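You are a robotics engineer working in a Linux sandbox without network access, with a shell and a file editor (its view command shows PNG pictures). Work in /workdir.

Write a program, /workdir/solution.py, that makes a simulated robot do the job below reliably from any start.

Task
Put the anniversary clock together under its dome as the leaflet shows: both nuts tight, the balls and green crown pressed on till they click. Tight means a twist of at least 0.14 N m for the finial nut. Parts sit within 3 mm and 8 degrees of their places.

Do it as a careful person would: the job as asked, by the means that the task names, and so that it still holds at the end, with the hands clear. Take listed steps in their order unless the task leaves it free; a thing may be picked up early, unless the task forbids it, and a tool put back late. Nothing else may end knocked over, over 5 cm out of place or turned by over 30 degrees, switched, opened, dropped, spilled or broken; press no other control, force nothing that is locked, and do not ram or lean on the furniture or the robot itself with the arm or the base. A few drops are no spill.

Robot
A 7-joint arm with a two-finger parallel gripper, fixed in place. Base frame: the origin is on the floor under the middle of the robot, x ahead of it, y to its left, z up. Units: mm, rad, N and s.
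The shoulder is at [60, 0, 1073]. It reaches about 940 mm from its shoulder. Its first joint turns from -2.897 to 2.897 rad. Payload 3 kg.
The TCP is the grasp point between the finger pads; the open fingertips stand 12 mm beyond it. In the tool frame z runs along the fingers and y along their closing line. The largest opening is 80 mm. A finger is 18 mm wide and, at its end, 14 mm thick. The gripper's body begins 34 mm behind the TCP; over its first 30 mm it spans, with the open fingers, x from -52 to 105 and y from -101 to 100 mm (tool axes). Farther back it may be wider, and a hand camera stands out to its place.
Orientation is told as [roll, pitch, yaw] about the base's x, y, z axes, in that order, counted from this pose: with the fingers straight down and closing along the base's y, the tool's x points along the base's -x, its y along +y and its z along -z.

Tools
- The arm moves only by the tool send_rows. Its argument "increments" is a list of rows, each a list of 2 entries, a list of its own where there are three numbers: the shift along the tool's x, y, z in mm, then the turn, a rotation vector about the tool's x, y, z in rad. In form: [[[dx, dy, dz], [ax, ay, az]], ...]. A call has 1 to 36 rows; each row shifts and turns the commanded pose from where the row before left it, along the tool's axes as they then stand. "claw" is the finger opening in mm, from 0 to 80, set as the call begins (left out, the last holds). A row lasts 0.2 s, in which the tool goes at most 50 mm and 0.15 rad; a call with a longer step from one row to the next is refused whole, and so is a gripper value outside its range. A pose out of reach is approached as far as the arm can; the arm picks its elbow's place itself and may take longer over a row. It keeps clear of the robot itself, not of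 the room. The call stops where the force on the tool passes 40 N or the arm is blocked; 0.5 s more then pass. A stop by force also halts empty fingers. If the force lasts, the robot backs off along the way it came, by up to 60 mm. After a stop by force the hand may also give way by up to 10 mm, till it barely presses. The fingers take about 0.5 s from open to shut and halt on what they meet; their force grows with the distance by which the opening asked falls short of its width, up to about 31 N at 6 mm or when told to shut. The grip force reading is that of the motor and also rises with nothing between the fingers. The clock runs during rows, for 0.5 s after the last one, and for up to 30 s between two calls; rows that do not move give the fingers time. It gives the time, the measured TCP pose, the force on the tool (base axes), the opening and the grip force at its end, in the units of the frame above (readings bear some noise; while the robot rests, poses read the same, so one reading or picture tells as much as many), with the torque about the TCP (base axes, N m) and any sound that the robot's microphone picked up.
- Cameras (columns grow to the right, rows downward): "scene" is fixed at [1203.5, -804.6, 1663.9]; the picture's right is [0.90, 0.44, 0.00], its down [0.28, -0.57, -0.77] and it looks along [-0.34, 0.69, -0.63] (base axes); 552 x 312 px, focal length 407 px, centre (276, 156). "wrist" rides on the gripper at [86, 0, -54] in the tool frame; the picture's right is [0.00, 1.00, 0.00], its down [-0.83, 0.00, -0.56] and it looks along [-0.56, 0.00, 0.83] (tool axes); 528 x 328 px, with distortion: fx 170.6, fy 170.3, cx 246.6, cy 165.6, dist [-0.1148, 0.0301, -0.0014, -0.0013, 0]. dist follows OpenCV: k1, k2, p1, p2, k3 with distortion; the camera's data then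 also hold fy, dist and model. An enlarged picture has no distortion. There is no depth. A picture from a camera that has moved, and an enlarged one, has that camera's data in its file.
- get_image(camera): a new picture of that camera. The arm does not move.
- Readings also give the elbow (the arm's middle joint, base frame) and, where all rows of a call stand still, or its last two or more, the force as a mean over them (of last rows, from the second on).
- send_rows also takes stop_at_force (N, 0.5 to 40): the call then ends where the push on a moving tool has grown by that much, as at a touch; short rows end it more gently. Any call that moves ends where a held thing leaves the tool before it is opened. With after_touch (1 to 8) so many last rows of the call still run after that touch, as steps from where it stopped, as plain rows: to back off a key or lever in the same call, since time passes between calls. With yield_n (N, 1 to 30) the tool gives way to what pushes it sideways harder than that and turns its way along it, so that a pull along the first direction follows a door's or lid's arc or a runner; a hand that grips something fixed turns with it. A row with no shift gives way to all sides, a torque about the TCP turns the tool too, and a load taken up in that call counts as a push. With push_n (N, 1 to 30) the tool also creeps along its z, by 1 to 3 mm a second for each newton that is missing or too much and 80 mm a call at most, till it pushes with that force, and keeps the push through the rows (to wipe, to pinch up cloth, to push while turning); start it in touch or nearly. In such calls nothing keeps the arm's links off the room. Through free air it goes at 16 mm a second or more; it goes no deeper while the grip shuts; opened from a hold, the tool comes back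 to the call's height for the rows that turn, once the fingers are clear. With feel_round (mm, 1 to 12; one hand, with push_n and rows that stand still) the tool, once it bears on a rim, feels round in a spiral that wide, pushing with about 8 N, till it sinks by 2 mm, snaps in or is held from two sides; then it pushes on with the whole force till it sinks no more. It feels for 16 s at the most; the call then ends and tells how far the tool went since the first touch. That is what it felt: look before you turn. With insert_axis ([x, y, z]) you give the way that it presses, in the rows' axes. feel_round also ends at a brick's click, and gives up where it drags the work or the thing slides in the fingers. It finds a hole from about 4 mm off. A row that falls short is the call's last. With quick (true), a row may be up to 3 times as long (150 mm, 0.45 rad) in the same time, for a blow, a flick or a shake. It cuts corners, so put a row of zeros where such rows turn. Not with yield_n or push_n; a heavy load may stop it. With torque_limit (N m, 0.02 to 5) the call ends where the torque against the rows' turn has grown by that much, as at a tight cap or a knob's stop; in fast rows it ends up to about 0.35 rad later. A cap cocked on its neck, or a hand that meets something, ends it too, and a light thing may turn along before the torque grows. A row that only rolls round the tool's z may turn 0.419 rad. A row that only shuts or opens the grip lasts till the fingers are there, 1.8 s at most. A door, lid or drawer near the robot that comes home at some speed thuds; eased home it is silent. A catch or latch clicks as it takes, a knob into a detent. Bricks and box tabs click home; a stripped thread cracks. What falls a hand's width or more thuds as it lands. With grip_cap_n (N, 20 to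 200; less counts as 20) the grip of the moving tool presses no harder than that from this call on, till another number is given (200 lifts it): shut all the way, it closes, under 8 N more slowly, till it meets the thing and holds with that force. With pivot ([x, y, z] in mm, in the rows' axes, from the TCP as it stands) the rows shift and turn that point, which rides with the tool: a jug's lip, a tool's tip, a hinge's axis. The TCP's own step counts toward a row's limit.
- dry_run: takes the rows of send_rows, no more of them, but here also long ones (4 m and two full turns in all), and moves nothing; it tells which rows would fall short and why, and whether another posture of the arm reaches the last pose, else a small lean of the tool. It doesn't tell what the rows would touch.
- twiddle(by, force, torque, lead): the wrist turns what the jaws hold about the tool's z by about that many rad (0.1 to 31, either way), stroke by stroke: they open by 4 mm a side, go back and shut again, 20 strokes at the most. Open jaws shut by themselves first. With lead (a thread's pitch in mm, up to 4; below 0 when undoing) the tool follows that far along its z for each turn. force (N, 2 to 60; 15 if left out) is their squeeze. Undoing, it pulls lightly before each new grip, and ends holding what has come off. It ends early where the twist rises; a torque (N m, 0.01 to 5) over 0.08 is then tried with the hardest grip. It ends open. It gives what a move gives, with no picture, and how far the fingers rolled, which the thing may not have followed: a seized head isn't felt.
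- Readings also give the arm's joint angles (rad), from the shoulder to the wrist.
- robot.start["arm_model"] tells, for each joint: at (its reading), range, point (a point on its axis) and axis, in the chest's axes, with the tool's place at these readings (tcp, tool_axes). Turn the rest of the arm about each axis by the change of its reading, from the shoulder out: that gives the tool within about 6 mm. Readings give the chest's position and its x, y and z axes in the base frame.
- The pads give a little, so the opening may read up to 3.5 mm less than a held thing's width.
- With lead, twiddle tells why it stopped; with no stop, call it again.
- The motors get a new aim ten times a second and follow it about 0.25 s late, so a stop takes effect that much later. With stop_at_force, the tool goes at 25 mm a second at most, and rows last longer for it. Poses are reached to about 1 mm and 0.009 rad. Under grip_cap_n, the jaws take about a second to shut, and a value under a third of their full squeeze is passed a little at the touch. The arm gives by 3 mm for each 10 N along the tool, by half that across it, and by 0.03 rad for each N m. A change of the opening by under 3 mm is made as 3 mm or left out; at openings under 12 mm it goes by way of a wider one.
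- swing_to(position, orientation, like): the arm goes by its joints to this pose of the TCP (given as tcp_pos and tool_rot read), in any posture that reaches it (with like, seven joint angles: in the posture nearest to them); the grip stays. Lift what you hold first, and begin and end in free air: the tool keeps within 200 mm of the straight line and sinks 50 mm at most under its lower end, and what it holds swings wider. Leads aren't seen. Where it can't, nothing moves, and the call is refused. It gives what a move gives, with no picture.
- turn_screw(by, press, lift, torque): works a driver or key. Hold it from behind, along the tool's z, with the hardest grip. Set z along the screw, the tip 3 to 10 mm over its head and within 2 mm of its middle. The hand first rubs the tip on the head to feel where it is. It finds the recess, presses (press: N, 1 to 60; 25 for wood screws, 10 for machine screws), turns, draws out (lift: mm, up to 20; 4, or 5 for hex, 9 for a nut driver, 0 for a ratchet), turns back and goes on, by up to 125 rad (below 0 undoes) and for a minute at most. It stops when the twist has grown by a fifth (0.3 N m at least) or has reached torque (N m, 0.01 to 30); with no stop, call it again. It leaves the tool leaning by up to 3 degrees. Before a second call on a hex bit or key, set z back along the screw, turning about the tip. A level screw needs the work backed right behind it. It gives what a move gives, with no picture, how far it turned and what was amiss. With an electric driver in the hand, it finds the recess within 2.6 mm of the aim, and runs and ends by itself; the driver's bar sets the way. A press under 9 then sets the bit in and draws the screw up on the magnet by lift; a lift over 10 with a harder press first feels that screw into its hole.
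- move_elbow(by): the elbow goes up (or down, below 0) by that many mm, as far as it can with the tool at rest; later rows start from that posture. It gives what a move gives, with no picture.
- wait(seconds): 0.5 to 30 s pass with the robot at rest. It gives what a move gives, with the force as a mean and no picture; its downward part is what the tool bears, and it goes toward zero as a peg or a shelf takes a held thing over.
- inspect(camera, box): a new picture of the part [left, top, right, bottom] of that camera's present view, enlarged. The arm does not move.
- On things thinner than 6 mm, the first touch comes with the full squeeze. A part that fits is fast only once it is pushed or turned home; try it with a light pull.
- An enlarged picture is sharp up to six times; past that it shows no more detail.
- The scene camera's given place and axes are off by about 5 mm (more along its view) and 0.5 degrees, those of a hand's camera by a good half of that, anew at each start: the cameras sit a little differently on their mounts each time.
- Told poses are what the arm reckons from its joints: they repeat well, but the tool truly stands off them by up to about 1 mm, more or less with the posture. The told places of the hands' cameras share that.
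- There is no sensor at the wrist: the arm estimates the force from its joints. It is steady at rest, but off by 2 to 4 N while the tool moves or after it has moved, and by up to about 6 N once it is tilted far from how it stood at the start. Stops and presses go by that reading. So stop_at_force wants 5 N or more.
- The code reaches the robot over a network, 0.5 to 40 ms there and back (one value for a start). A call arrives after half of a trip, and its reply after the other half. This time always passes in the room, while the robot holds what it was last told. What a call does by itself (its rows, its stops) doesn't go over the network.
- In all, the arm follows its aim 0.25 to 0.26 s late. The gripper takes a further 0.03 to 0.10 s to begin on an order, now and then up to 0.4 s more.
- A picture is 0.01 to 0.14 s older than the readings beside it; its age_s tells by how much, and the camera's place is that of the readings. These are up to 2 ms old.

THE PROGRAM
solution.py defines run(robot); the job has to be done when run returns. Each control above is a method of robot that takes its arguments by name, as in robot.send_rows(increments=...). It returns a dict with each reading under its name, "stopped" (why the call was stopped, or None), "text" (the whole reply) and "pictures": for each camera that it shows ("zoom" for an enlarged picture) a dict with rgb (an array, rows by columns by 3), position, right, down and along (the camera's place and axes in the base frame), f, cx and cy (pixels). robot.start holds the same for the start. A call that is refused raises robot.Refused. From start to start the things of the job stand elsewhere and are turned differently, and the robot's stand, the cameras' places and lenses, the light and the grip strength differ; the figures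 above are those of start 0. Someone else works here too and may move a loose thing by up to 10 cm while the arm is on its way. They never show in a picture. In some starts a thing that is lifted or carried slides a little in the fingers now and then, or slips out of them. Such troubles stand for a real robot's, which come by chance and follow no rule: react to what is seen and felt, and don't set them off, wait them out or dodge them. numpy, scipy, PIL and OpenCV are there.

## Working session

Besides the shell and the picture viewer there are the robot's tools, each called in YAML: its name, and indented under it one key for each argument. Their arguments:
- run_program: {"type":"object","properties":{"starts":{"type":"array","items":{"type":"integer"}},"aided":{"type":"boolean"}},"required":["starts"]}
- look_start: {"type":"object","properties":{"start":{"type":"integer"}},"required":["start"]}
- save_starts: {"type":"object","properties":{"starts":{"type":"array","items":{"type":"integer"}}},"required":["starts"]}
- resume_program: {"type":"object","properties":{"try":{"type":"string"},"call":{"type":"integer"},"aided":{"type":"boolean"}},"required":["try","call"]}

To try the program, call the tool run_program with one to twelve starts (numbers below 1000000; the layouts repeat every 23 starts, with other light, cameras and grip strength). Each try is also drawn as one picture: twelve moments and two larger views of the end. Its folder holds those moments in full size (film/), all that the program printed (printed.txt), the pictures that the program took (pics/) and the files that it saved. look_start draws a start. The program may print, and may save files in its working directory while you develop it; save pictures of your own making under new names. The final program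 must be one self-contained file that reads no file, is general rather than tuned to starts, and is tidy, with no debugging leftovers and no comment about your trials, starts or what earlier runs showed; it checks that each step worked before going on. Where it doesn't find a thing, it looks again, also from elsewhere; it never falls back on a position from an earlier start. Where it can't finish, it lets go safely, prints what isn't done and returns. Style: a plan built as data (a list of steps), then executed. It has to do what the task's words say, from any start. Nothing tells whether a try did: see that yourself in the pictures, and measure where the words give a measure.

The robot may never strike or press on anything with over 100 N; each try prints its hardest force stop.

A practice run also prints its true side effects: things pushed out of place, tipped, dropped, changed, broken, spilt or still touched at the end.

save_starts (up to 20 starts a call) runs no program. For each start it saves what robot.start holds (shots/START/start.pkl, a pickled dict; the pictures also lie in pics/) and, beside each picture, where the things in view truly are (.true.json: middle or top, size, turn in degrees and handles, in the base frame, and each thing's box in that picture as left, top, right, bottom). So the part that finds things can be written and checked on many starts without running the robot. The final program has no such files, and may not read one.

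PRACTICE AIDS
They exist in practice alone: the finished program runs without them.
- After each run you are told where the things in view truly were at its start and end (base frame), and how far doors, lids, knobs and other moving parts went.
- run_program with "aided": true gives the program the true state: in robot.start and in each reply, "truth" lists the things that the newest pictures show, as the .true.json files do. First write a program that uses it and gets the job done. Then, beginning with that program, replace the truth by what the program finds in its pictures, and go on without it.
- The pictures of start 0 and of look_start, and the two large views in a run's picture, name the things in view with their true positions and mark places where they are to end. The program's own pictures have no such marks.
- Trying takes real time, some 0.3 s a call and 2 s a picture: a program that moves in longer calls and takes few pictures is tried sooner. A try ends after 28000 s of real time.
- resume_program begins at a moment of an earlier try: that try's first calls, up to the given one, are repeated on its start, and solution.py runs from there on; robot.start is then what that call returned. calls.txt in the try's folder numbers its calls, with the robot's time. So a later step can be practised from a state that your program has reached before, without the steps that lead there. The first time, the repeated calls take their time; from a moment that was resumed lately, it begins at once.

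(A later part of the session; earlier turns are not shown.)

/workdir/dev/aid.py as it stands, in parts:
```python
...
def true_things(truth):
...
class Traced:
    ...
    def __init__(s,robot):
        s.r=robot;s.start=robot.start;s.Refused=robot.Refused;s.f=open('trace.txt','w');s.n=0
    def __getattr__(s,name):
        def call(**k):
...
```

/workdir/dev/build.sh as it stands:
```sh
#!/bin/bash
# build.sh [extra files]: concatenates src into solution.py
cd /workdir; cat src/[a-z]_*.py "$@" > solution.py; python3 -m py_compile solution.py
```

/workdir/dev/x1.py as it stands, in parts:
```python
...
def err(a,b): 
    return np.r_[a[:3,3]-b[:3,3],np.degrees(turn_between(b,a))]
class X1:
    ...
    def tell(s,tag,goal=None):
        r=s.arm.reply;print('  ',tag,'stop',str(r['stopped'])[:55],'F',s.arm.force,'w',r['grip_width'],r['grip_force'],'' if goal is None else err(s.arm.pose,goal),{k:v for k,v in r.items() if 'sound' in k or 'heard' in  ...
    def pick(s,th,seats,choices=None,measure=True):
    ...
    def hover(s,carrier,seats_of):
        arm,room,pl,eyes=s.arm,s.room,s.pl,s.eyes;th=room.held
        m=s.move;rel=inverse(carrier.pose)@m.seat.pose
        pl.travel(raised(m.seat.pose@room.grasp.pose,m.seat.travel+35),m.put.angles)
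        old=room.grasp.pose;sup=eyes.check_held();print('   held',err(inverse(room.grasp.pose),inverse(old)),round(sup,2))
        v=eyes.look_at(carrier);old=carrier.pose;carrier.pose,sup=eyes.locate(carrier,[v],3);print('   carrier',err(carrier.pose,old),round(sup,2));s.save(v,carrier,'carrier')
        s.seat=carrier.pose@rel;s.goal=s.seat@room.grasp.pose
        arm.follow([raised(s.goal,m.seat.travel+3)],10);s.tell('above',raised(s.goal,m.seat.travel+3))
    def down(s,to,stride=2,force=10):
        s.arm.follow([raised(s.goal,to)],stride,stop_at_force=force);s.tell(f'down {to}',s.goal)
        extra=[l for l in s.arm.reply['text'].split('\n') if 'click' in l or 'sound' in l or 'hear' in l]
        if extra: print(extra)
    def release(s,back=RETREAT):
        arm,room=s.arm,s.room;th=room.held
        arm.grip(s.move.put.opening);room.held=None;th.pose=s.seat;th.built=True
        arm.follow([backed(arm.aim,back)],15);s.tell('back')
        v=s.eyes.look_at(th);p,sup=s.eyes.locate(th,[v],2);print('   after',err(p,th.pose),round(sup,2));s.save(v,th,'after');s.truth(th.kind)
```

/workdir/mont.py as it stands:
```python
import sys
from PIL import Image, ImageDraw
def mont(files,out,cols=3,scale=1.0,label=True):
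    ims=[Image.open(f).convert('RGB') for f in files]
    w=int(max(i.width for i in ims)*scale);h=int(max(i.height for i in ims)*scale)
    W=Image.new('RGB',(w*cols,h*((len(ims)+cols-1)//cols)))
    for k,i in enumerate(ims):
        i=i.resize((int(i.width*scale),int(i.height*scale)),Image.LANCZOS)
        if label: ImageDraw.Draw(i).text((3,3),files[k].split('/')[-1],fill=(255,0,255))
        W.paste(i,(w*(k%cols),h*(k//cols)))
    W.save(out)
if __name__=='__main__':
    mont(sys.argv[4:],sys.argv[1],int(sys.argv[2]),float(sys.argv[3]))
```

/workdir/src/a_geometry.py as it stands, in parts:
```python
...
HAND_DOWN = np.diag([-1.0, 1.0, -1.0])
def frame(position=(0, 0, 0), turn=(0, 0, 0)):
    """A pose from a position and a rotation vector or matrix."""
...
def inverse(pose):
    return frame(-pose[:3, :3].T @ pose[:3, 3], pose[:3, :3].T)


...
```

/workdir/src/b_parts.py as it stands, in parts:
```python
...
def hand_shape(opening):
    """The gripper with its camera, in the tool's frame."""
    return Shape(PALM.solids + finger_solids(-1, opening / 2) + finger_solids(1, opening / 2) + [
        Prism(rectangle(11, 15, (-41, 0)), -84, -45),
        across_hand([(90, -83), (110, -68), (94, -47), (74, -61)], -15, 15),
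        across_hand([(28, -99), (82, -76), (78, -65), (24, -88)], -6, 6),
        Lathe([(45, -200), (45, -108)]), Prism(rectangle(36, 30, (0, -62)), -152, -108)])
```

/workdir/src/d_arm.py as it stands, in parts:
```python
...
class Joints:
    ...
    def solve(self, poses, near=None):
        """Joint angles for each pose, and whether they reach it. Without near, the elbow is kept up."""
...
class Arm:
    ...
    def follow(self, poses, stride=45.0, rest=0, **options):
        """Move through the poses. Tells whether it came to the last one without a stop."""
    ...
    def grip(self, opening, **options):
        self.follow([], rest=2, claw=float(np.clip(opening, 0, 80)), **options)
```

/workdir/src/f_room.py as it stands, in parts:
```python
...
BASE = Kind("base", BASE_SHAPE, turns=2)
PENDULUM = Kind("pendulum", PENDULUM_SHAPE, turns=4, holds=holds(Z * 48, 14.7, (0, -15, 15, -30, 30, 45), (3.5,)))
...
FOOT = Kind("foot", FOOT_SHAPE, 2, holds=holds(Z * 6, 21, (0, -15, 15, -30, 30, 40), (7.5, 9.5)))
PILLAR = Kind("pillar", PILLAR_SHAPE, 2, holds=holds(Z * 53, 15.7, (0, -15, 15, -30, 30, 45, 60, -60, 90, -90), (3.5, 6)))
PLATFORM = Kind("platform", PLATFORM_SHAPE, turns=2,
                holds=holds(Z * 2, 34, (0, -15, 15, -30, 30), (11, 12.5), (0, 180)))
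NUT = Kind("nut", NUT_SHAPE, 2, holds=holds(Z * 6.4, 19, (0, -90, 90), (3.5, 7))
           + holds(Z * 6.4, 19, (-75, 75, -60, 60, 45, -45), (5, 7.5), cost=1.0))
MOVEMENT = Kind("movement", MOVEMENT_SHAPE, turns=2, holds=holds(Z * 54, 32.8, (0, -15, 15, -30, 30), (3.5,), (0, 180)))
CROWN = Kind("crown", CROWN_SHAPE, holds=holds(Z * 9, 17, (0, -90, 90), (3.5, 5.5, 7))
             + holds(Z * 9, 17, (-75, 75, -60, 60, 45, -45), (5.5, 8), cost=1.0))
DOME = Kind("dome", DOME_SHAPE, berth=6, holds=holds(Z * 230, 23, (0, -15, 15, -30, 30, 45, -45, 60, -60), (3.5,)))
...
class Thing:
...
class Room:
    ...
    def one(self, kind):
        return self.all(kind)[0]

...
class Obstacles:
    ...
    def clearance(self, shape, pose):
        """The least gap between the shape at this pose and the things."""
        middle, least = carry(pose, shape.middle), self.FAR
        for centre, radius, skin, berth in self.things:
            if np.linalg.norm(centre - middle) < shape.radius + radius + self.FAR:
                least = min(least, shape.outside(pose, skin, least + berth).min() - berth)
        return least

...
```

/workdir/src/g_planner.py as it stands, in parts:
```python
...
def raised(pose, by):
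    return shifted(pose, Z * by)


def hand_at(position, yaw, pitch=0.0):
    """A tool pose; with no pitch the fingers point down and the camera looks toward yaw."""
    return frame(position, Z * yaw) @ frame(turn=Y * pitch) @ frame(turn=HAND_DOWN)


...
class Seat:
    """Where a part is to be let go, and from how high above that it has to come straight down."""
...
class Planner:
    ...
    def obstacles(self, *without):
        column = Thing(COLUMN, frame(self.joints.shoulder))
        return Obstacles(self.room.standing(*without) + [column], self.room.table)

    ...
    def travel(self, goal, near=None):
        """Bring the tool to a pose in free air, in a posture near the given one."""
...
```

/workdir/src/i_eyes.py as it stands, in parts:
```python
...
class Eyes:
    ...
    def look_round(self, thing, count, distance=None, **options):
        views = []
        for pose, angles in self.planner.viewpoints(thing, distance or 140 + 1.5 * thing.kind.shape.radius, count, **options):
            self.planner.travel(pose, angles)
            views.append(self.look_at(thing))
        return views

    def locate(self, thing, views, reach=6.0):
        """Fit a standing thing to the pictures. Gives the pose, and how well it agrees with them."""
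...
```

View /workdir/pics/m.png

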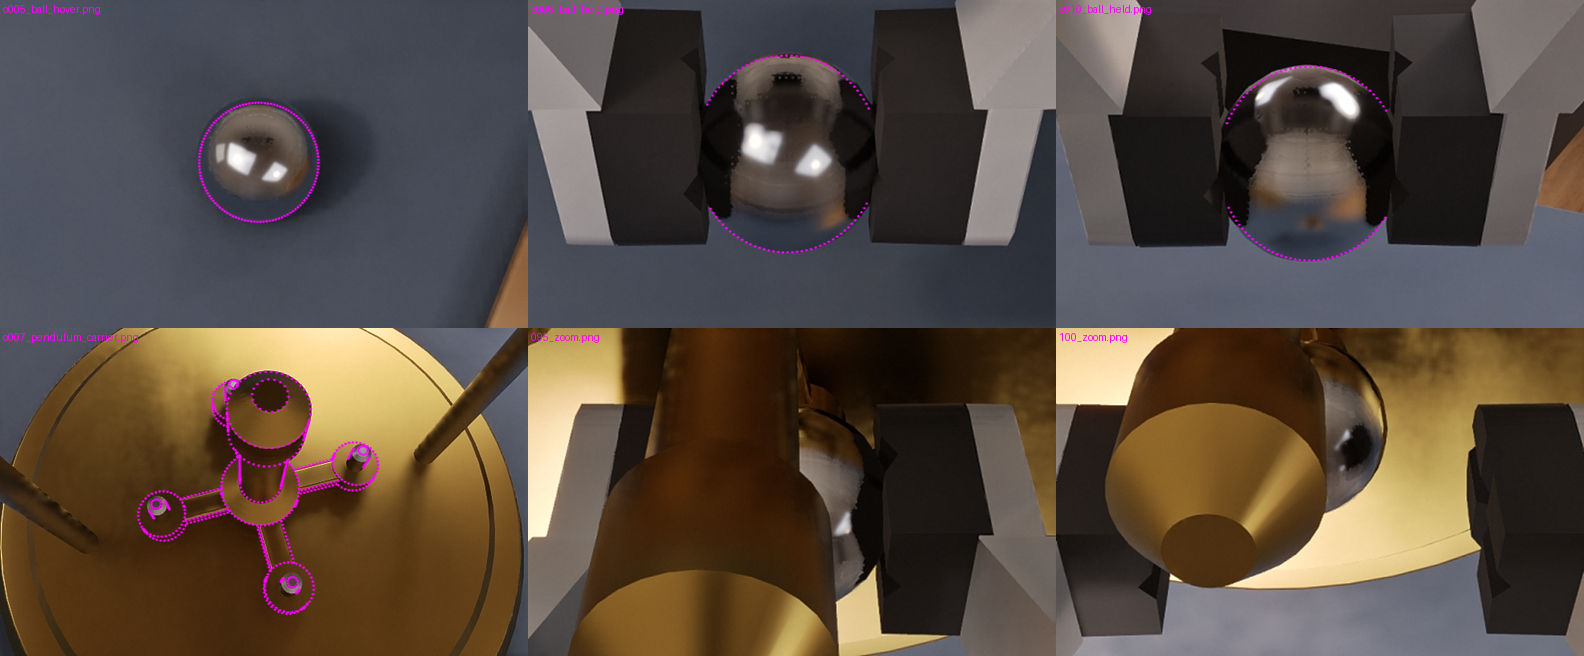

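```bash
cd /workdir && sed -i "s/if 'sound' in k or 'heard' in k})/if 'heard' in k})/" dev/x1.py && cat > dev/e5.py <<'EOF'

def run(robot):
    x=X1(robot);arm=x.arm;room=x.room;eyes=x.eyes
    x.cam.error=frame([-0.56,0.28,-2.44],np.array([-0.7,2.33,1.79])/1000);room.table=739.24
    import json
    T=[dict(name='clock parts board',centre=[401,441,749],yaw=-90,tilt=0,size=[220,110,19],foot_top_z=[740,759]),dict(name='platform rest',centre=[370,10,749],yaw=-90,tilt=0,size=[0,0,18],foot_top_z=[740,758]),dict(name='clock leaflet',centre=[836,184,873],yaw=-88,tilt=0,size=[0,0,0],foot_top_z=[740,758]),
       dict(name='clock movement',centre=[361,-266,781],yaw=60,tilt=0,size=[64,33,82],foot_top_z=[739.5,822]),dict(name='glass dome',centre=[569,-256,860],yaw=60,tilt=0,size=[64,33,240],foot_top_z=[739.5,822]),dict(name='clock crown',centre=[667,476,748],yaw=82,tilt=90,size=[17,17,31],foot_top_z=[740,822])]
    B=frame((577.8,196,739.3),Z*np.radians(83))
    base,pf=Thing(BASE,B,True),Thing(PLATFORM,B@frame(Z*105.2),True)
    room.things=true_things(T)+[base,pf,Thing(PENDULUM,B@frame(Z*34.7),True)]+[Thing(k,B@frame((48*s,0,z)),True) for s in (-1,1) for k,z in ((NUT,109.5),(PILLAR,43),(FOOT,31))]
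    arm.grip(50)
    V=eyes.look_round(base,3,200)
    for t in room.things:
        if t.built:
            v=V
            old=t.pose;p,sup=eyes.locate(t,V,3);print(t.kind.name,err(p,old),(inverse(base.pose)@p)[:3,3],round(sup,2))
            if t in(base,pf): t.pose=p
    mv=room.one(MOVEMENT)
    x.pick(mv,[Seat(pf.pose@frame(Z*4.1),10)]);x.hover(pf,None);x.down(5,1);x.down(-4,1);x.release()
    mv.pose,sup=eyes.locate(mv,eyes.look_round(mv,2),2);print((inverse(pf.pose)@mv.pose)[:3,3],sup)
    cr=room.one(CROWN)
    x.pick(cr,[Seat(mv.pose@frame(Z*74),8.2)]);x.hover(mv,None);x.down(4,1)
    for z in (1,0,-1,-2,-3,-4,-5,-6):
        x.down(z,1,30)
        if 'heard' in arm.reply: break
    arm.follow([x.goal]);x.release()
    d=room.one(DOME)
    x.pick(d,[Seat(base.pose@frame(Z*21.1),205)]);x.hover(base,None);x.down(150,5);x.down(60,5);x.down(15,4);x.down(-4,1);x.release()
EOF
dev/build.sh dev/aid.py dev/x1.py dev/e5.py
```

```text
(no output)
```

resume_program:
  try: "020_start28"
  call: 278
  aided: true

```text
start 28: the program crashed; ended at 717 s after 0 calls; force stops 0; side effects: none; picture: runs/023_start28/film.png
truly, at the start (base frame, mm): clock base middle [580.0, 199.0, 801.0], turned 85.0 degrees; pendulum middle [518.0, 408.0, 769.0], turned -107.0 degrees; pillar foot middle [602.0, 315.0, 746.0], turned 174.0 degrees; clock pillar middle [278.0, 394.0, 771.0], turned -13.0 degrees; pillar foot middle [451.0, 299.0, 746.0], turned 17.0 degrees; clock pillar middle [621.0, 460.0, 771.0], turned 78.0 degrees; clock platform middle [520.0, -83.0, 747.0], turned -53.0 degrees; clock movement middle [361.0, -266.0, 781.0], turned 60.0 degrees; glass dome middle [569.0, -256.0, 860.0], turned 63.0 degrees; pendulum ball middle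 [415.0, 567.0, 749.0], turned -149.0 degrees; pendulum ball middle [320.0, 533.0, 749.0], turned -101.0 degrees; pendulum ball middle [404.0, 266.0, 749.0], turned -138.0 degrees; pendulum ball middle [376.0, 113.0, 749.0], turned 10.0 degrees; finial nut middle [325.0, -194.0, 749.0], turned 88.0 degrees; finial nut middle [493.0, 18.0, 749.0], turned 169.0 degrees; clock crown middle [667.0, 476.0, 748.0], turned 82.0 degrees
truly, at the end (base frame, mm): clock base middle [578.0, 196.0, 801.0], turned 83.0 degrees; pendulum middle [578.0, 196.0, 804.0], turned -97.0 degrees; pillar foot middle [573.0, 149.0, 777.0], turned 167.0 degrees; clock pillar middle [573.0, 149.0, 814.0], turned -62.0 degrees; pillar foot middle [584.0, 244.0, 777.0], turned 8.0 degrees; clock pillar middle [584.0, 244.0, 814.0], turned 68.0 degrees; clock platform middle [579.0, 196.0, 852.0], turned 83.0 degrees; clock movement middle [361.0, -266.0, 781.0], turned 60.0 degrees; glass dome middle [569.0, -256.0, 860.0], turned 63.0 degrees; pendulum ball middle [415.0, 567.0, 749.0], turned -149.0 degrees; pendulum ball middle [320.0, 533.0, 749.0], turned -101.0 degrees; pendulum ball middle [552.0, 200.0, 790.0], turned 141.0 degrees; finial nut middle [573.0, 149.0, 865.0], turned -59.0 degrees; finial nut middle [584.0, 244.0, 865.0], turned 89.0 degrees; clock crown middle [667.0, 476.0, 748.0], turned 82.0 degrees; clock leaflet middle [836.0, 184.0, 873.0], turned -88.0 degrees
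Traceback (most recent call last):
  File "solution.py", line 1251, in run
    x=X1(robot);arm=x.arm;room=x.room;eyes=x.eyes
  File "solution.py", line 1194, in __init__
    robot=Traced(robot);s.robot=robot;s.arm=Arm(robot);s.cam=Camera(robot,s.arm);s.room=Room();s.pl=Planner(s.arm,s.cam,s.room);s.eyes=Eyes(s.arm,s.cam,s.room,s.pl);s.n=0
                                                             ~~~~~~^^^^^^^^^^^^^
  File "solution.py", line 684, in __init__
    self.lens = View(robot.start["pictures"]["wrist"])
                     ~~~~~~~~~~~~~~~~~~~~~~~^^^^^^^^^
KeyError: 'wrist'
```

```bash
cd /workdir && cut -c1-200 runs/023_start28/printed.txt | head -48
```

```text
Traceback (most recent call last):
  File "solution.py", line 1251, in run
    x=X1(robot);arm=x.arm;room=x.room;eyes=x.eyes
  File "solution.py", line 1194, in __init__
    robot=Traced(robot);s.robot=robot;s.arm=Arm(robot);s.cam=Camera(robot,s.arm);s.room=Room();s.pl=Planner(s.arm,s.cam,s.room);s.eyes=Eyes(s.arm,s.cam,s.room,s.pl);s.n=0
                                                             ~~~~~~^^^^^^^^^^^^^
  File "solution.py", line 684, in __init__
    self.lens = View(robot.start["pictures"]["wrist"])
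                     ~~~~~~~~~~~~~~~~~~~~~~~^^^^^^^^^
KeyError: 'wrist'
```

```bash
cd /workdir && python3 - <<'EOF'
s=open('dev/aid.py').read()
s=s.replace("s.f=open('trace.txt','w');s.n=0","s.f=open('trace.txt','w');s.n=0\n        if 'wrist' not in s.start.get('pictures',{}): s.start=dict(s.start,pictures=robot.get_image(camera='wrist')['pictures'])")
open('dev/aid.py','w').write(s)
EOF
dev/build.sh dev/aid.py dev/x1.py dev/e5.py
```

```text
(no output)
```

resume_program:
  try: "020_start28"
  call: 278
  aided: true

```text
start 28: the program ran to its end; ended at 853 s after 96 calls; force stops 0; side effects: none; picture: runs/024_start28/film.png
truly, at the start (base frame, mm): clock base middle [580.0, 199.0, 801.0], turned 85.0 degrees; pendulum middle [518.0, 408.0, 769.0], turned -107.0 degrees; pillar foot middle [602.0, 315.0, 746.0], turned 174.0 degrees; clock pillar middle [278.0, 394.0, 771.0], turned -13.0 degrees; pillar foot middle [451.0, 299.0, 746.0], turned 17.0 degrees; clock pillar middle [621.0, 460.0, 771.0], turned 78.0 degrees; clock platform middle [520.0, -83.0, 747.0], turned -53.0 degrees; clock movement middle [361.0, -266.0, 781.0], turned 60.0 degrees; glass dome middle [569.0, -256.0, 860.0], turned 63.0 degrees; pendulum ball middle [415.0, 567.0, 749.0], turned -149.0 degrees; pendulum ball middle [320.0, 533.0, 749.0], turned -101.0 degrees; pendulum ball middle [404.0, 266.0, 749.0], turned -138.0 degrees; pendulum ball middle [376.0, 113.0, 749.0], turned 10.0 degrees; finial nut middle [325.0, -194.0, 749.0], turned 88.0 degrees; finial nut middle [493.0, 18.0, 749.0], turned 169.0 degrees; clock crown middle [667.0, 476.0, 748.0], turned 82.0 degrees
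truly, at the end (base frame, mm): clock base middle [578.0, 196.0, 801.0], turned 83.0 degrees; pendulum middle [578.0, 196.0, 804.0], turned -97.0 degrees; clock pillar middle [573.0, 149.0, 814.0], turned -62.0 degrees; pillar foot middle [584.0, 244.0, 777.0], turned 8.0 degrees; clock pillar middle [584.0, 244.0, 814.0], turned 68.0 degrees; clock platform middle [579.0, 196.0, 852.0], turned 83.0 degrees; clock movement middle [579.0, 196.0, 891.0], turned 83.0 degrees; glass dome middle [579.0, 195.0, 882.0], turned 117.0 degrees; pendulum ball middle [415.0, 567.0, 749.0], turned -149.0 degrees; pendulum ball middle [320.0, 533.0, 749.0], turned -101.0 degrees; pendulum ball middle [552.0, 199.0, 790.0], turned 141.0 degrees; finial nut middle [573.0, 149.0, 865.0], turned -59.0 degrees; finial nut middle [584.0, 244.0, 865.0], turned 89.0 degrees; clock crown middle [579.0, 196.0, 941.0], turned -55.0 degrees; clock leaflet middle [836.0, 184.0, 873.0], turned -88.0 degrees; platform rest middle [370.0, 10.0, 749.0], turned -90.0 degrees
  0.16  0.25  1.26 -0.37] [ 9.08 -0.15  6.26] 0.89
   held [ 0.41 -0.06 -0.31  0.05 -0.76  0.28] 0.86
   carrier [ 1.45 -2.3  -0.23  0.    0.    0.39] 0.54
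   above stop None F [-0.7  0.9  0.3] w 16.1 28.0 [-0.45  0.66  0.41  0.01 -0.19  0.09] {}
   down 4 stop stopped in row 8: the force on the tool changed by as m F [-1.   1.4  0.9] w 16.1 27.6 [-0.05  0.96  8.51  0.25 -0.24  0.04] {}
   down 1 stop None F [-1.1  2.9 14.9] w 16.2 28.2 [-0.15  0.56  7.21  0.18  0.06  0.15] {}
   down 0 stop None F [-1.4  2.6 16.3] w 16.2 27.8 [0.15 0.26 7.01 0.29 0.09 0.09] {}
   down -1 stop None F [-1.5  3.  17.3] w 16.2 27.8 [0.15 0.76 5.41 0.29 0.09 0.15] {}
   down -2 stop None F [-2.3  5.2 15.1] w 16.2 28.4 [-0.15  0.66  4.81  0.18  0.05  0.09] {}
   down -3 stop None F [-0.6  3.6 10.8] w 16.1 27.8 [-0.85  0.76  0.71 -0.07 -0.08  0.15] {}
   down -4 stop None F [-1.7  4.3 13.7] w 16.1 27.6 [-0.65  0.86  0.71 -0.07 -0.08  0.27] {}
   down -5 stop None F [-1.8  4.8 16.1] w 16.1 28.0 [-0.55  1.16  0.61 -0.01 -0.09  0.21] {}
   down -6 stop None F [-2.   4.4 16.1] w 16.1 27.9 [-0.35  1.36  0.61  0.05 -0.08  0.21] {}
   back stop None F [-1.7  1.3 -1.5] w 31.1 0.1  {}
   after [ 1.03 -0.56  0.15  0.    0.    0.  ] 0.69
   truth [([579.0, 196.0, 941.0], -55.0, 0, [926.0, 957.0])]
dome seen [ 0.16 -1.43  1.6   0.    0.    0.  ] 0.91
   hover [-0.21  0.81 -1.09  0.    0.    0.  ] 0.86 tilt 0.0
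   at stop None F [ 0.1 -1.5 -0.1] w 37.1 0.1 [ 0.15  0.42 -0.61 -0.16 -0.04 -0.03] {}
   shut stop None F [ 0.13 -1.48  0.22] w 23.8 28.6 [ 0.15  0.52 -0.51 -0.1   0.06 -0.03] {}
   lifted stop None F [-0.1 -0.4 -6.4] w 23.8 27.7  {}
   held [ 1.56 -0.47  0.31  0.07 -0.14 -0.03] [  1.5   -0.34 233.29] 0.78
   held [ 0.32  0.1  -0.51 -0.03 -0.02 -0.01] 0.64
   carrier [-0.12 -0.65  0.29  0.    0.   -0.92] 0.68
   above stop None F [-0.6 -1.1 -5.8] w 23.7 27.9 [ 0.36 -0.19 -0.4   0.21  0.13 -0.12] {}
   down 150 stop None F [ 0.   0.1 -4.9] w 23.7 27.9 [ -0.04   0.31 149.9    0.21   0.13  -0.12] {}
   down 60 stop None F [ 1.5 -0.4 -5. ] w 23.7 28.1 [-0.04  0.71 60.6   0.21  0.13 -0.12] {}
   down 15 stop None F [ 0.2 -0.1 -4.5] w 23.7 28.3 [-0.04  0.11 15.8   0.16  0.23 -0.12] {}
   down -4 stop stopped in row 19: the force on the tool changed by as  F [-0.6 -0.3 -1.9] w 23.8 27.5 [ 0.26  1.01  1.3   0.15  0.11 -0.12] {}
   back stop None F [ 0.9  0.9 -3. ] w 36.8 0.1  {}
   after [ 0.47 -0.43  1.16  0.    0.    0.  ] 0.81
   truth [([579.0, 195.0, 882.0], 117.0, 0, [762.0, 1002.0])]
```

```bash
cd /workdir && cut -c1-200 runs/024_start28/printed.txt | head -36
```

```text
base [0.06 0.45 0.23 0.   0.   1.7 ] [ 0.46 -0.    0.23] 0.89
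platform [ 0.16  0.02  0.3   0.    0.   -0.48] [ -0.43  -0.14 105.27] 0.84
pendulum [-0.41  0.48  0.47  0.    0.   -0.27] [-0.02  0.46 34.94] 0.36
nut [0.07 0.4  0.27 0.   0.   0.  ] [-48.04   1.42 109.54] 0.53
pillar [-2.98 -1.83  0.77  0.    0.    0.  ] [-50.54   4.24  43.55] 0.45
foot [-2.77 -3.   -0.52  0.    0.    0.  ] [-51.68   3.93  30.25] 0.38
nut [0.22 0.48 0.22 0.   0.   0.  ] [ 48.02  -1.59 109.49] 0.55
pillar [-1.86 -4.06  1.02  0.    0.    0.  ] [43.31  0.06 43.79] 0.27
foot [-3.31 -3.3   1.26  0.    0.    0.  ] [43.93  1.58 32.03] 0.2
movement seen [-1.78 -0.31  1.02  0.    0.   -0.01] 0.74
   hover [ 0.32  0.09 -0.49  0.    0.    0.39] 0.74 tilt 0.0
   at stop None F [ 0.1 -0.1  1. ] w 47.2 0.0 [ 0.75  0.01 -0.32  0.09  0.15 -0.1 ] {}
   shut stop None F [0.39 0.13 1.17] w 33.0 28.4 [ 0.75  0.01 -0.22 -0.01  0.21 -0.1 ] {}
   lifted stop None F [-1.7 -2.2 -5.1] w 33.0 27.6  {}
   held [ 0.06 -0.71  0.75  0.44  0.58  0.43] [ 0.33 -0.23 58.03] 0.75
   held [ 0.07 -0.44  0.14  0.3   0.3   0.68] 0.73
   carrier [-0.05  0.25 -1.09  0.    0.    0.41] 0.71
   above stop None F [ 0.  -0.7 -2.7] w 33.0 28.1 [ 0.28 -0.44  0.42  0.13 -0.   -0.29] {}
   down 5 stop None F [ 2.8 -1.4 -1.7] w 33.0 27.7 [ 0.78 -0.64  5.22  0.11 -0.23 -0.35] {}
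   down -4 stop stopped in row 9: the force on the tool changed by as m F [1.1 0.  0.6] w 33.0 27.4 [ 0.58 -0.04  1.22 -0.32 -0.47 -0.35] {}
   back stop None F [ 0.8 -0.3 -3.5] w 47.1 0.0  {}
   after [ 0.27 -0.26  1.72  0.    0.    1.26] 0.7
   truth [([579.0, 196.0, 891.0], 84.0, 0, [850.0, 932.0])]
[0.58 0.14 4.69] 0.6319560472540902
crown seen [-0.33  0.69  0.94 -4.1   0.67  0.45] 0.78
   hover [ 0.07 -0.27 -0.06 -1.93  0.26 -0.29] 0.83 tilt 4.0
   at stop None F [-0.3 -0.4 -2. ] w 30.9 0.1 [ 0.4  -0.01  0.51  0.1   0.1   0.22] {}
   shut stop None F [-0.25 -0.2  -1.88] w 16.1 28.3 [ 0.4  -0.01  0.61  0.1   0.1   0.22] {}
   lifted stop None F [-0.1 -0.9 -3. ] w 16.1 27.8  {}
   held [ 0.09 -0.58  0.16  0.25  1.26 -0.37] [ 9.08 -0.15  6.26] 0.89
   held [ 0.41 -0.06 -0.31  0.05 -0.76  0.28] 0.86
   carrier [ 1.45 -2.3  -0.23  0.    0.    0.39] 0.54
   above stop None F [-0.7  0.9  0.3] w 16.1 28.0 [-0.45  0.66  0.41  0.01 -0.19  0.09] {}
   down 4 stop stopped in row 8: the force on the tool changed by as m F [-1.   1.4  0.9] w 16.1 27.6 [-0.05  0.96  8.51  0.25 -0.24  0.04] {}
   down 1 stop None F [-1.1  2.9 14.9] w 16.2 28.2 [-0.15  0.56  7.21  0.18  0.06  0.15] {}
   down 0 stop None F [-1.4  2.6 16.3] w 16.2 27.8 [0.15 0.26 7.01 0.29 0.09 0.09] {}
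```

```bash
cd /workdir
grep -n "claw': 33\|claw': 31" runs/017_start28/trace.txt runs/024_start28/trace.txt | cut -c1-100; tail -1 runs/024_start28/calls.txt; tail -1 runs/024_start28/trace.txt | cut -c1-60
cat > dev/e5.py <<'EOF'

def run(robot):
    x=X1(robot);arm=x.arm;room=x.room;eyes=x.eyes
    def show(tag,name):
        r=arm.reply;t=robot.get_image(camera='wrist')['truth']
        print(tag,r['tcp_pos'],r['force'],r['grip_width'],str(r['stopped'])[:50],r.get('heard',''),[(k['centre'],k['tilt']) for k in t if name in k['name'] and k['centre'][2]>775])
    B=frame((579.72,198.46,739.3),Z*np.radians(84))
    if arm.pose[2,3]<900:
        room.things=[Thing(BASE,B),Thing(PENDULUM,B@frame(Z*34.7))]
        arm.follow([raised(arm.aim,40)])
        for s,lean,op in ((-1,8,0),(1,8,6)):
            top=B@frame((0,26*s,34.7+4.9+18))
            g=top@frame(turn=Z*np.pi/2*(-s))@frame(turn=Y*np.radians(lean))@frame(turn=HAND_DOWN)@frame(-Z*12)
            if (g[:3,2]@B[:3,1])*s>0: g=top@frame(turn=Z*np.pi/2*(-s))@frame(turn=-Y*np.radians(lean))@frame(turn=HAND_DOWN)@frame(-Z*12)
            q,ok=arm.joints.solve(g)
            if not ok[0]: g=g@frame(turn=Z*np.pi);q,ok=arm.joints.solve(g)
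            print(ok,x.pl.obstacles().clearance(hand_shape(op),g))
            arm.grip(op);x.pl.travel(raised(g,50),q[0]);arm.follow([raised(g,6)],15)
            for z in range(2,-11,-1):
                arm.follow([raised(g,z)],1);show(z,'pend')
                if 'heard' in arm.reply or arm.force[2]>30: break
            arm.follow([raised(g,50)],15);show('off','pend')
    else:
        top=frame((578.6,196.2,739.3+110+74+31.2))
        g=hand_at(top[:3,3]+Z*12,0.3);q,ok=arm.joints.solve(g)
        room.things=[Thing(BASE,B),Thing(MOVEMENT,B@frame(Z*110)),Thing(CROWN,B@frame(Z*186)),Thing(DOME,frame((569,-256,740)))]
        arm.grip(0);x.pl.travel(raised(g,50),q[0]);arm.follow([raised(g,8)],15)
        for z in range(4,-16,-1):
            arm.follow([raised(g,z)],1);show(z,'crown')
            if 'heard' in arm.reply or arm.force[2]>30: break
        arm.follow([raised(g,50)],15);show('off','crown')
EOF
dev/build.sh dev/aid.py dev/x1.py dev/e5.py
```

```text
runs/017_start28/trace.txt:40:40 send_rows {'increments': 2, 'claw': 33.0} -> 51.7 [388.8, 110.6, 83
runs/017_start28/trace.txt:60:60 send_rows {'increments': 2, 'claw': 33.0} -> 79.2 [552.3, 202.1, 79
runs/017_start28/trace.txt:66:66 send_rows {'increments': 2, 'claw': 33.0} -> 84.5 [395.5, 275.9, 82
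runs/017_start28/trace.txt:86:86 send_rows {'increments': 2, 'claw': 33.0} -> 111.5 [604.4, 196.2, 7
runs/017_start28/trace.txt:202:202 send_rows {'increments': 2, 'claw': 33.0} -> 253.1 [341.1, -205.9
runs/017_start28/trace.txt:221:221 send_rows {'increments': 2, 'claw': 33.0} -> 280.2 [576.9, 148.5,
runs/017_start28/trace.txt:228:228 send_rows {'increments': 2, 'claw': 33.0} -> 286.8 [499.3, 15.5, 
runs/017_start28/trace.txt:244:244 send_rows {'increments': 2, 'claw': 33.0} -> 305.2 [583.7, 251.7,
runs/024_start28/trace.txt:41:41 send_rows {'increments': 2, 'claw': 31.0} -> 776.4 [671.2, 470.8, 8
runs/024_start28/trace.txt:67:67 send_rows {'increments': 2, 'claw': 31.0} -> 808.5 [582.5, 190.2, 9
374 853.1 s get_image
95 get_image {'camera': 'wrist'} ->    F w q 
```

resume_program:
  try: "017_start28"
  call: 87
  aided: true

```text
start 28: the program ran to its end; ended at 139 s after 40 calls; force stops 0; side effects: none; picture: runs/025_start28/film.png
truly, at the start (base frame, mm): clock base middle [580.0, 199.0, 801.0], turned 85.0 degrees; pendulum middle [518.0, 408.0, 769.0], turned -107.0 degrees; pillar foot middle [602.0, 315.0, 746.0], turned 174.0 degrees; clock pillar middle [278.0, 394.0, 771.0], turned -13.0 degrees; pillar foot middle [451.0, 299.0, 746.0], turned 17.0 degrees; clock pillar middle [621.0, 460.0, 771.0], turned 78.0 degrees; clock platform middle [520.0, -83.0, 747.0], turned -53.0 degrees; clock movement middle [361.0, -266.0, 781.0], turned 60.0 degrees; glass dome middle [569.0, -256.0, 860.0], turned 63.0 degrees; pendulum ball middle [415.0, 567.0, 749.0], turned -149.0 degrees; pendulum ball middle [320.0, 533.0, 749.0], turned -101.0 degrees; pendulum ball middle [404.0, 266.0, 749.0], turned -138.0 degrees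; pendulum ball middle [376.0, 113.0, 749.0], turned 10.0 degrees; finial nut middle [325.0, -194.0, 749.0], turned 88.0 degrees; finial nut middle [493.0, 18.0, 749.0], turned 169.0 degrees; clock crown middle [667.0, 476.0, 748.0], turned 82.0 degrees
truly, at the end (base frame, mm): clock base middle [580.0, 199.0, 801.0], turned 85.0 degrees; pendulum middle [581.0, 199.0, 804.0], turned -95.0 degrees; pillar foot middle [602.0, 315.0, 746.0], turned 174.0 degrees; clock pillar middle [278.0, 394.0, 771.0], turned -13.0 degrees; pillar foot middle [451.0, 299.0, 746.0], turned 17.0 degrees; clock pillar middle [621.0, 460.0, 771.0], turned 78.0 degrees; clock platform middle [520.0, -83.0, 747.0], turned -53.0 degrees; clock movement middle [361.0, -266.0, 781.0], turned 60.0 degrees; glass dome middle [569.0, -256.0, 860.0], turned 63.0 degrees; pendulum ball middle [415.0, 567.0, 749.0], turned -149.0 degrees; pendulum ball middle [320.0, 533.0, 749.0], turned -101.0 degrees; pendulum ball middle [607.0, 196.0, 789.0], turned 179.0 degrees; pendulum ball middle [555.0, 201.0, 789.0], turned 143.0 degrees; finial nut middle [493.0, 18.0, 749.0], turned 169.0 degrees; clock crown middle [667.0, 476.0, 748.0], turned 82.0 degrees; clock leaflet middle [836.0, 184.0, 873.0], turned -88.0 degrees
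[ True] 8.356256325073446
2 [607.0, 195.9, 810.9] [0.3, -1.8, 0.9] 0.0 None  [([581.0, 199.0, 804.0], 1), ([606.0, 196.0, 790.0], 1)]
1 [607.2, 196.0, 810.4] [0.9, -2.0, 2.2] 0.0 None  [([581.0, 199.0, 804.0], 2), ([606.0, 196.0, 789.0], 2)]
0 [607.7, 195.9, 809.9] [0.4, -1.9, 4.7] 0.0 None  [([581.0, 199.0, 804.0], 3), ([606.0, 196.0, 789.0], 4)]
-1 [607.5, 195.6, 809.9] [0.5, -1.8, 4.9] 0.0 None  [([581.0, 199.0, 804.0], 3), ([606.0, 196.0, 789.0], 3)]
-2 [607.3, 195.3, 809.2] [0.3, -1.0, 5.2] 0.0 None snap [([581.0, 198.0, 804.0], 3), ([606.0, 196.0, 788.0], 3)]
off [606.3, 195.1, 858.8] [-0.2, -1.8, -2.4] 0.0 None  [([580.0, 199.0, 804.0], 0), ([606.0, 196.0, 789.0], 0), ([554.0, 201.0, 790.0], 0)]
[ True] 8.356256325073446
2 [551.8, 201.4, 810.6] [-0.4, -0.8, 0.1] 6.0 None  [([580.0, 199.0, 804.0], 0), ([554.0, 201.0, 790.0], 0)]
1 [551.6, 201.6, 809.9] [-1.1, -0.7, 0.4] 6.0 None  [([580.0, 199.0, 804.0], 2), ([554.0, 201.0, 790.0], 2)]
0 [551.6, 201.7, 809.5] [-1.0, -0.8, 1.7] 6.0 None  [([580.0, 199.0, 804.0], 2), ([554.0, 201.0, 789.0], 3)]
-1 [552.1, 201.2, 809.4] [-2.5, 0.0, 4.4] 6.1 None  [([580.0, 199.0, 804.0], 3), ([555.0, 201.0, 789.0], 2)]
-2 [552.1, 201.4, 809.3] [-2.3, -0.8, 4.5] 6.1 None  [([580.0, 199.0, 804.0], 3), ([555.0, 201.0, 789.0], 2)]
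-3 [552.1, 201.6, 809.2] [-2.6, -0.9, 6.8] 6.2 None  [([579.0, 199.0, 804.0], 3), ([555.0, 201.0, 789.0], 2)]
-4 [552.5, 201.7, 808.9] [-3.9, -0.4, 8.7] 6.2 None  [([579.0, 199.0, 804.0], 3), ([555.0, 201.0, 789.0], 1)]
-5 [552.2, 201.9, 808.1] [-4.6, -0.8, 9.6] 6.6 None snap [([579.0, 199.0, 804.0], 3), ([554.0, 201.0, 788.0], 3)]
off [552.4, 200.7, 858.2] [1.5, -0.8, -1.1] 6.0 None  [([581.0, 199.0, 804.0], 0), ([607.0, 196.0, 789.0], 0), ([555.0, 201.0, 789.0], 0)]
```

resume_program:
  try: "024_start28"
  call: 347
  aided: true

```text
start 28: the program ran to its end; ended at 825 s after 19 calls; force stops 0; side effects: none; picture: runs/026_start28/film.png
truly, at the start (base frame, mm): clock base middle [580.0, 199.0, 801.0], turned 85.0 degrees; pendulum middle [518.0, 408.0, 769.0], turned -107.0 degrees; pillar foot middle [602.0, 315.0, 746.0], turned 174.0 degrees; clock pillar middle [278.0, 394.0, 771.0], turned -13.0 degrees; pillar foot middle [451.0, 299.0, 746.0], turned 17.0 degrees; clock pillar middle [621.0, 460.0, 771.0], turned 78.0 degrees; clock platform middle [520.0, -83.0, 747.0], turned -53.0 degrees; clock movement middle [361.0, -266.0, 781.0], turned 60.0 degrees; glass dome middle [569.0, -256.0, 860.0], turned 63.0 degrees; pendulum ball middle [415.0, 567.0, 749.0], turned -149.0 degrees; pendulum ball middle [320.0, 533.0, 749.0], turned -101.0 degrees; pendulum ball middle [404.0, 266.0, 749.0], turned -138.0 degrees; pendulum ball middle [376.0, 113.0, 749.0], turned 10.0 degrees; finial nut middle [325.0, -194.0, 749.0], turned 88.0 degrees; finial nut middle [493.0, 18.0, 749.0], turned 169.0 degrees; clock crown middle [667.0, 476.0, 748.0], turned 82.0 degrees
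truly, at the end (base frame, mm): clock base middle [578.0, 196.0, 801.0], turned 83.0 degrees; pendulum middle [578.0, 196.0, 804.0], turned -97.0 degrees; pillar foot middle [573.0, 149.0, 777.0], turned 167.0 degrees; clock pillar middle [573.0, 149.0, 814.0], turned -62.0 degrees; pillar foot middle [584.0, 244.0, 777.0], turned 8.0 degrees; clock pillar middle [584.0, 244.0, 814.0], turned 68.0 degrees; clock platform middle [579.0, 196.0, 852.0], turned 83.0 degrees; clock movement middle [579.0, 196.0, 891.0], turned 83.0 degrees; glass dome middle [569.0, -256.0, 860.0], turned 63.0 degrees; pendulum ball middle [415.0, 567.0, 749.0], turned -149.0 degrees; pendulum ball middle [320.0, 533.0, 749.0], turned -101.0 degrees; pendulum ball middle [552.0, 199.0, 790.0], turned 141.0 degrees; finial nut middle [573.0, 149.0, 865.0], turned -59.0 degrees; finial nut middle [584.0, 244.0, 865.0], turned 89.0 degrees; clock crown middle [579.0, 196.0, 940.0], turned -55.0 degrees; clock leaflet middle [836.0, 184.0, 873.0], turned -88.0 degrees
4 [578.5, 196.3, 970.2] [0.0, -0.6, -1.2] 0.0 None  [([579.0, 196.0, 941.0], 0)]
3 [578.7, 196.3, 969.2] [-0.2, -0.6, -1.0] 0.0 None  [([579.0, 196.0, 941.0], 0)]
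2 [578.8, 196.3, 968.8] [-0.1, -0.7, 0.4] 0.0 None  [([579.0, 196.0, 941.0], 0)]
1 [579.1, 196.3, 968.7] [-0.1, -0.7, 2.8] 0.0 None  [([579.0, 197.0, 941.0], 0)]
0 [579.1, 196.4, 967.7] [-0.4, -0.7, 3.2] 0.0 None snap [([579.0, 196.0, 940.0], 0)]
off [578.5, 196.2, 1015.8] [0.0, -1.6, -1.6] 0.0 None  [([579.0, 196.0, 940.0], 0)]
```

```bash
cd /workdir
cat dev/c1.py tr.py; python3 mont.py pics/m.png 4 0.75 shots/{1,3,7,10,13,15,21,22}/pics/000_scene.png
```

```text
import pickle
def run(robot):
    arm=Arm(robot);log=[]
    def keep(r,tag):
        p=list(r['pictures'].values())[0];log.append(dict(p,T=arm.pose.copy(),tag=tag,g=arm.opening,q=arm.angles))
        for t in r.get('truth',[]): truth[(t['name'],tuple(t['centre']))]=t
    truth={(t['name'],tuple(t['centre'])):t for t in robot.start['truth']}
    def zoom(box,tag): keep(robot.inspect(camera='wrist',box=[int(b) for b in box]),tag)
    def go(pose):
        q=arm.joints.solve(pose)[0][0]
        n=int(np.abs(q-arm.angles).max()/0.05)+1
        path=list(arm.joints.forward(np.linspace(arm.angles,q,n+1)[1:-1])[0]) if n>1 else []
        ok=arm.follow(path+[pose]);print(ok,np.round(q,2),np.round(arm.angles-q,2))
    v=View(robot.start['pictures']['scene'])
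    az=np.radians(np.arange(-170,171,2));r=np.arange(350,901,25)
    P=np.stack([60+np.cos(az)[:,None]*r,np.sin(az)[:,None]*r,np.full((len(az),len(r)),740)],-1)
    px=v.project(P);t=sample(v.tones,px)[...,1];ok=v.shows(px)
    k=((t<np.percentile(t[ok],10)+0.13)&ok).mean(1)>0.25
    lo,hi=az[k].min()+0.2,az[k].max()-0.2
    A=np.linspace(lo,hi,int(np.ceil((hi-lo)/0.45))+1);print(np.degrees(A))
    here=heading(arm.pose[:3,3]-(60,0,0))
    if abs(here-A[-1])<abs(here-A[0]): A=A[::-1]
    up=arm.pose.copy();up[2,3]=1130;arm.follow([up])
    def hand(p,yaw,pitch): return frame(p,Z*yaw)@frame(turn=Y*pitch)@frame(turn=HAND_DOWN)
    for i,a in enumerate(A):
        go(hand(level(a)*585+(60,0,1130),a,0.3))
        keep(robot.get_image(camera='wrist'),'wide')
        for x in (47,247):
            for y in (0,120): zoom([x,y,x+200,y+124],'tile')
        if i==1:
            for x in (115,268): zoom([x,195,x+110,195+68],'finger')
            arm.grip(24);zoom([192,195,302,195+68],'finger');arm.grip(80)
    b=np.array([t for t in truth.values() if t['name']=='clock base'][0]['centre']);a=heading(b-(60,0,0))
    for yaw,pitch in ((0,0),(1.1,0.0),(-1.1,0.0),(0,-0.3)):
        T=hand([0,0,0],a+yaw,pitch);T[:3,3]=b-T[:3,:3]@(np.array([86,0,-54])+np.array([-.5625,0,.827])*370)
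        T[2,3]=max(T[2,3],1040)
        go(T);keep(robot.get_image(camera='wrist'),'basewide')
        u,w=View(log[-1]).project(b-(0,0,15));zoom([u-64,w-40,u+64,w+40],'base')
    pickle.dump(dict(log=log,truth=list(truth.values()),start={k:v for k,v in robot.start.items()}),open('log.pkl','wb'))
import json,sys,pickle,numpy as np
def truth(s):
    seen={}
    for c in ('scene','wrist'):
        for t in json.load(open(f'shots/{s}/pics/000_{c}.true.json'))['things']:
            seen[(t['name'],tuple(t['centre']))]=t
    return list(seen.values())
if __name__=='__main__':
  for s in range(25):
    T=truth(s)
    d=pickle.load(open(f'shots/{s}/start.pkl','rb'))
    sc=d['pictures']['scene']
    b=[t for t in T if t['name']=='clock base'][0]
    dm=[t for t in T if t['name']=='glass dome']
    r=lambda t:int(np.hypot(t['centre'][0]-60,t['centre'][1]))
    print(s,len(T),'base',b['centre'][:2],b['yaw'],'r',r(b),'dome',[(t['centre'][:2],r(t)) for t in dm],'rmin/max',min(map(r,T)),max(r(t) for t in T if t['name']!='glass dome'),'cam',sc['position'].round(),sc['f'],'dist',int(np.linalg.norm(sc['position']-b['centre'])))
    odd=[]
    for t in T:
        n=t['name']
        norm={'finial nut':90,'clock crown':97}.get(n,0)
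        if t['tilt']!=norm or abs(t['foot_top_z'][0]-740)>2: odd.append(f"{n} tilt {t['tilt']} z{t['centre'][2]} {t['foot_top_z']}")
    print('      ',odd)
```

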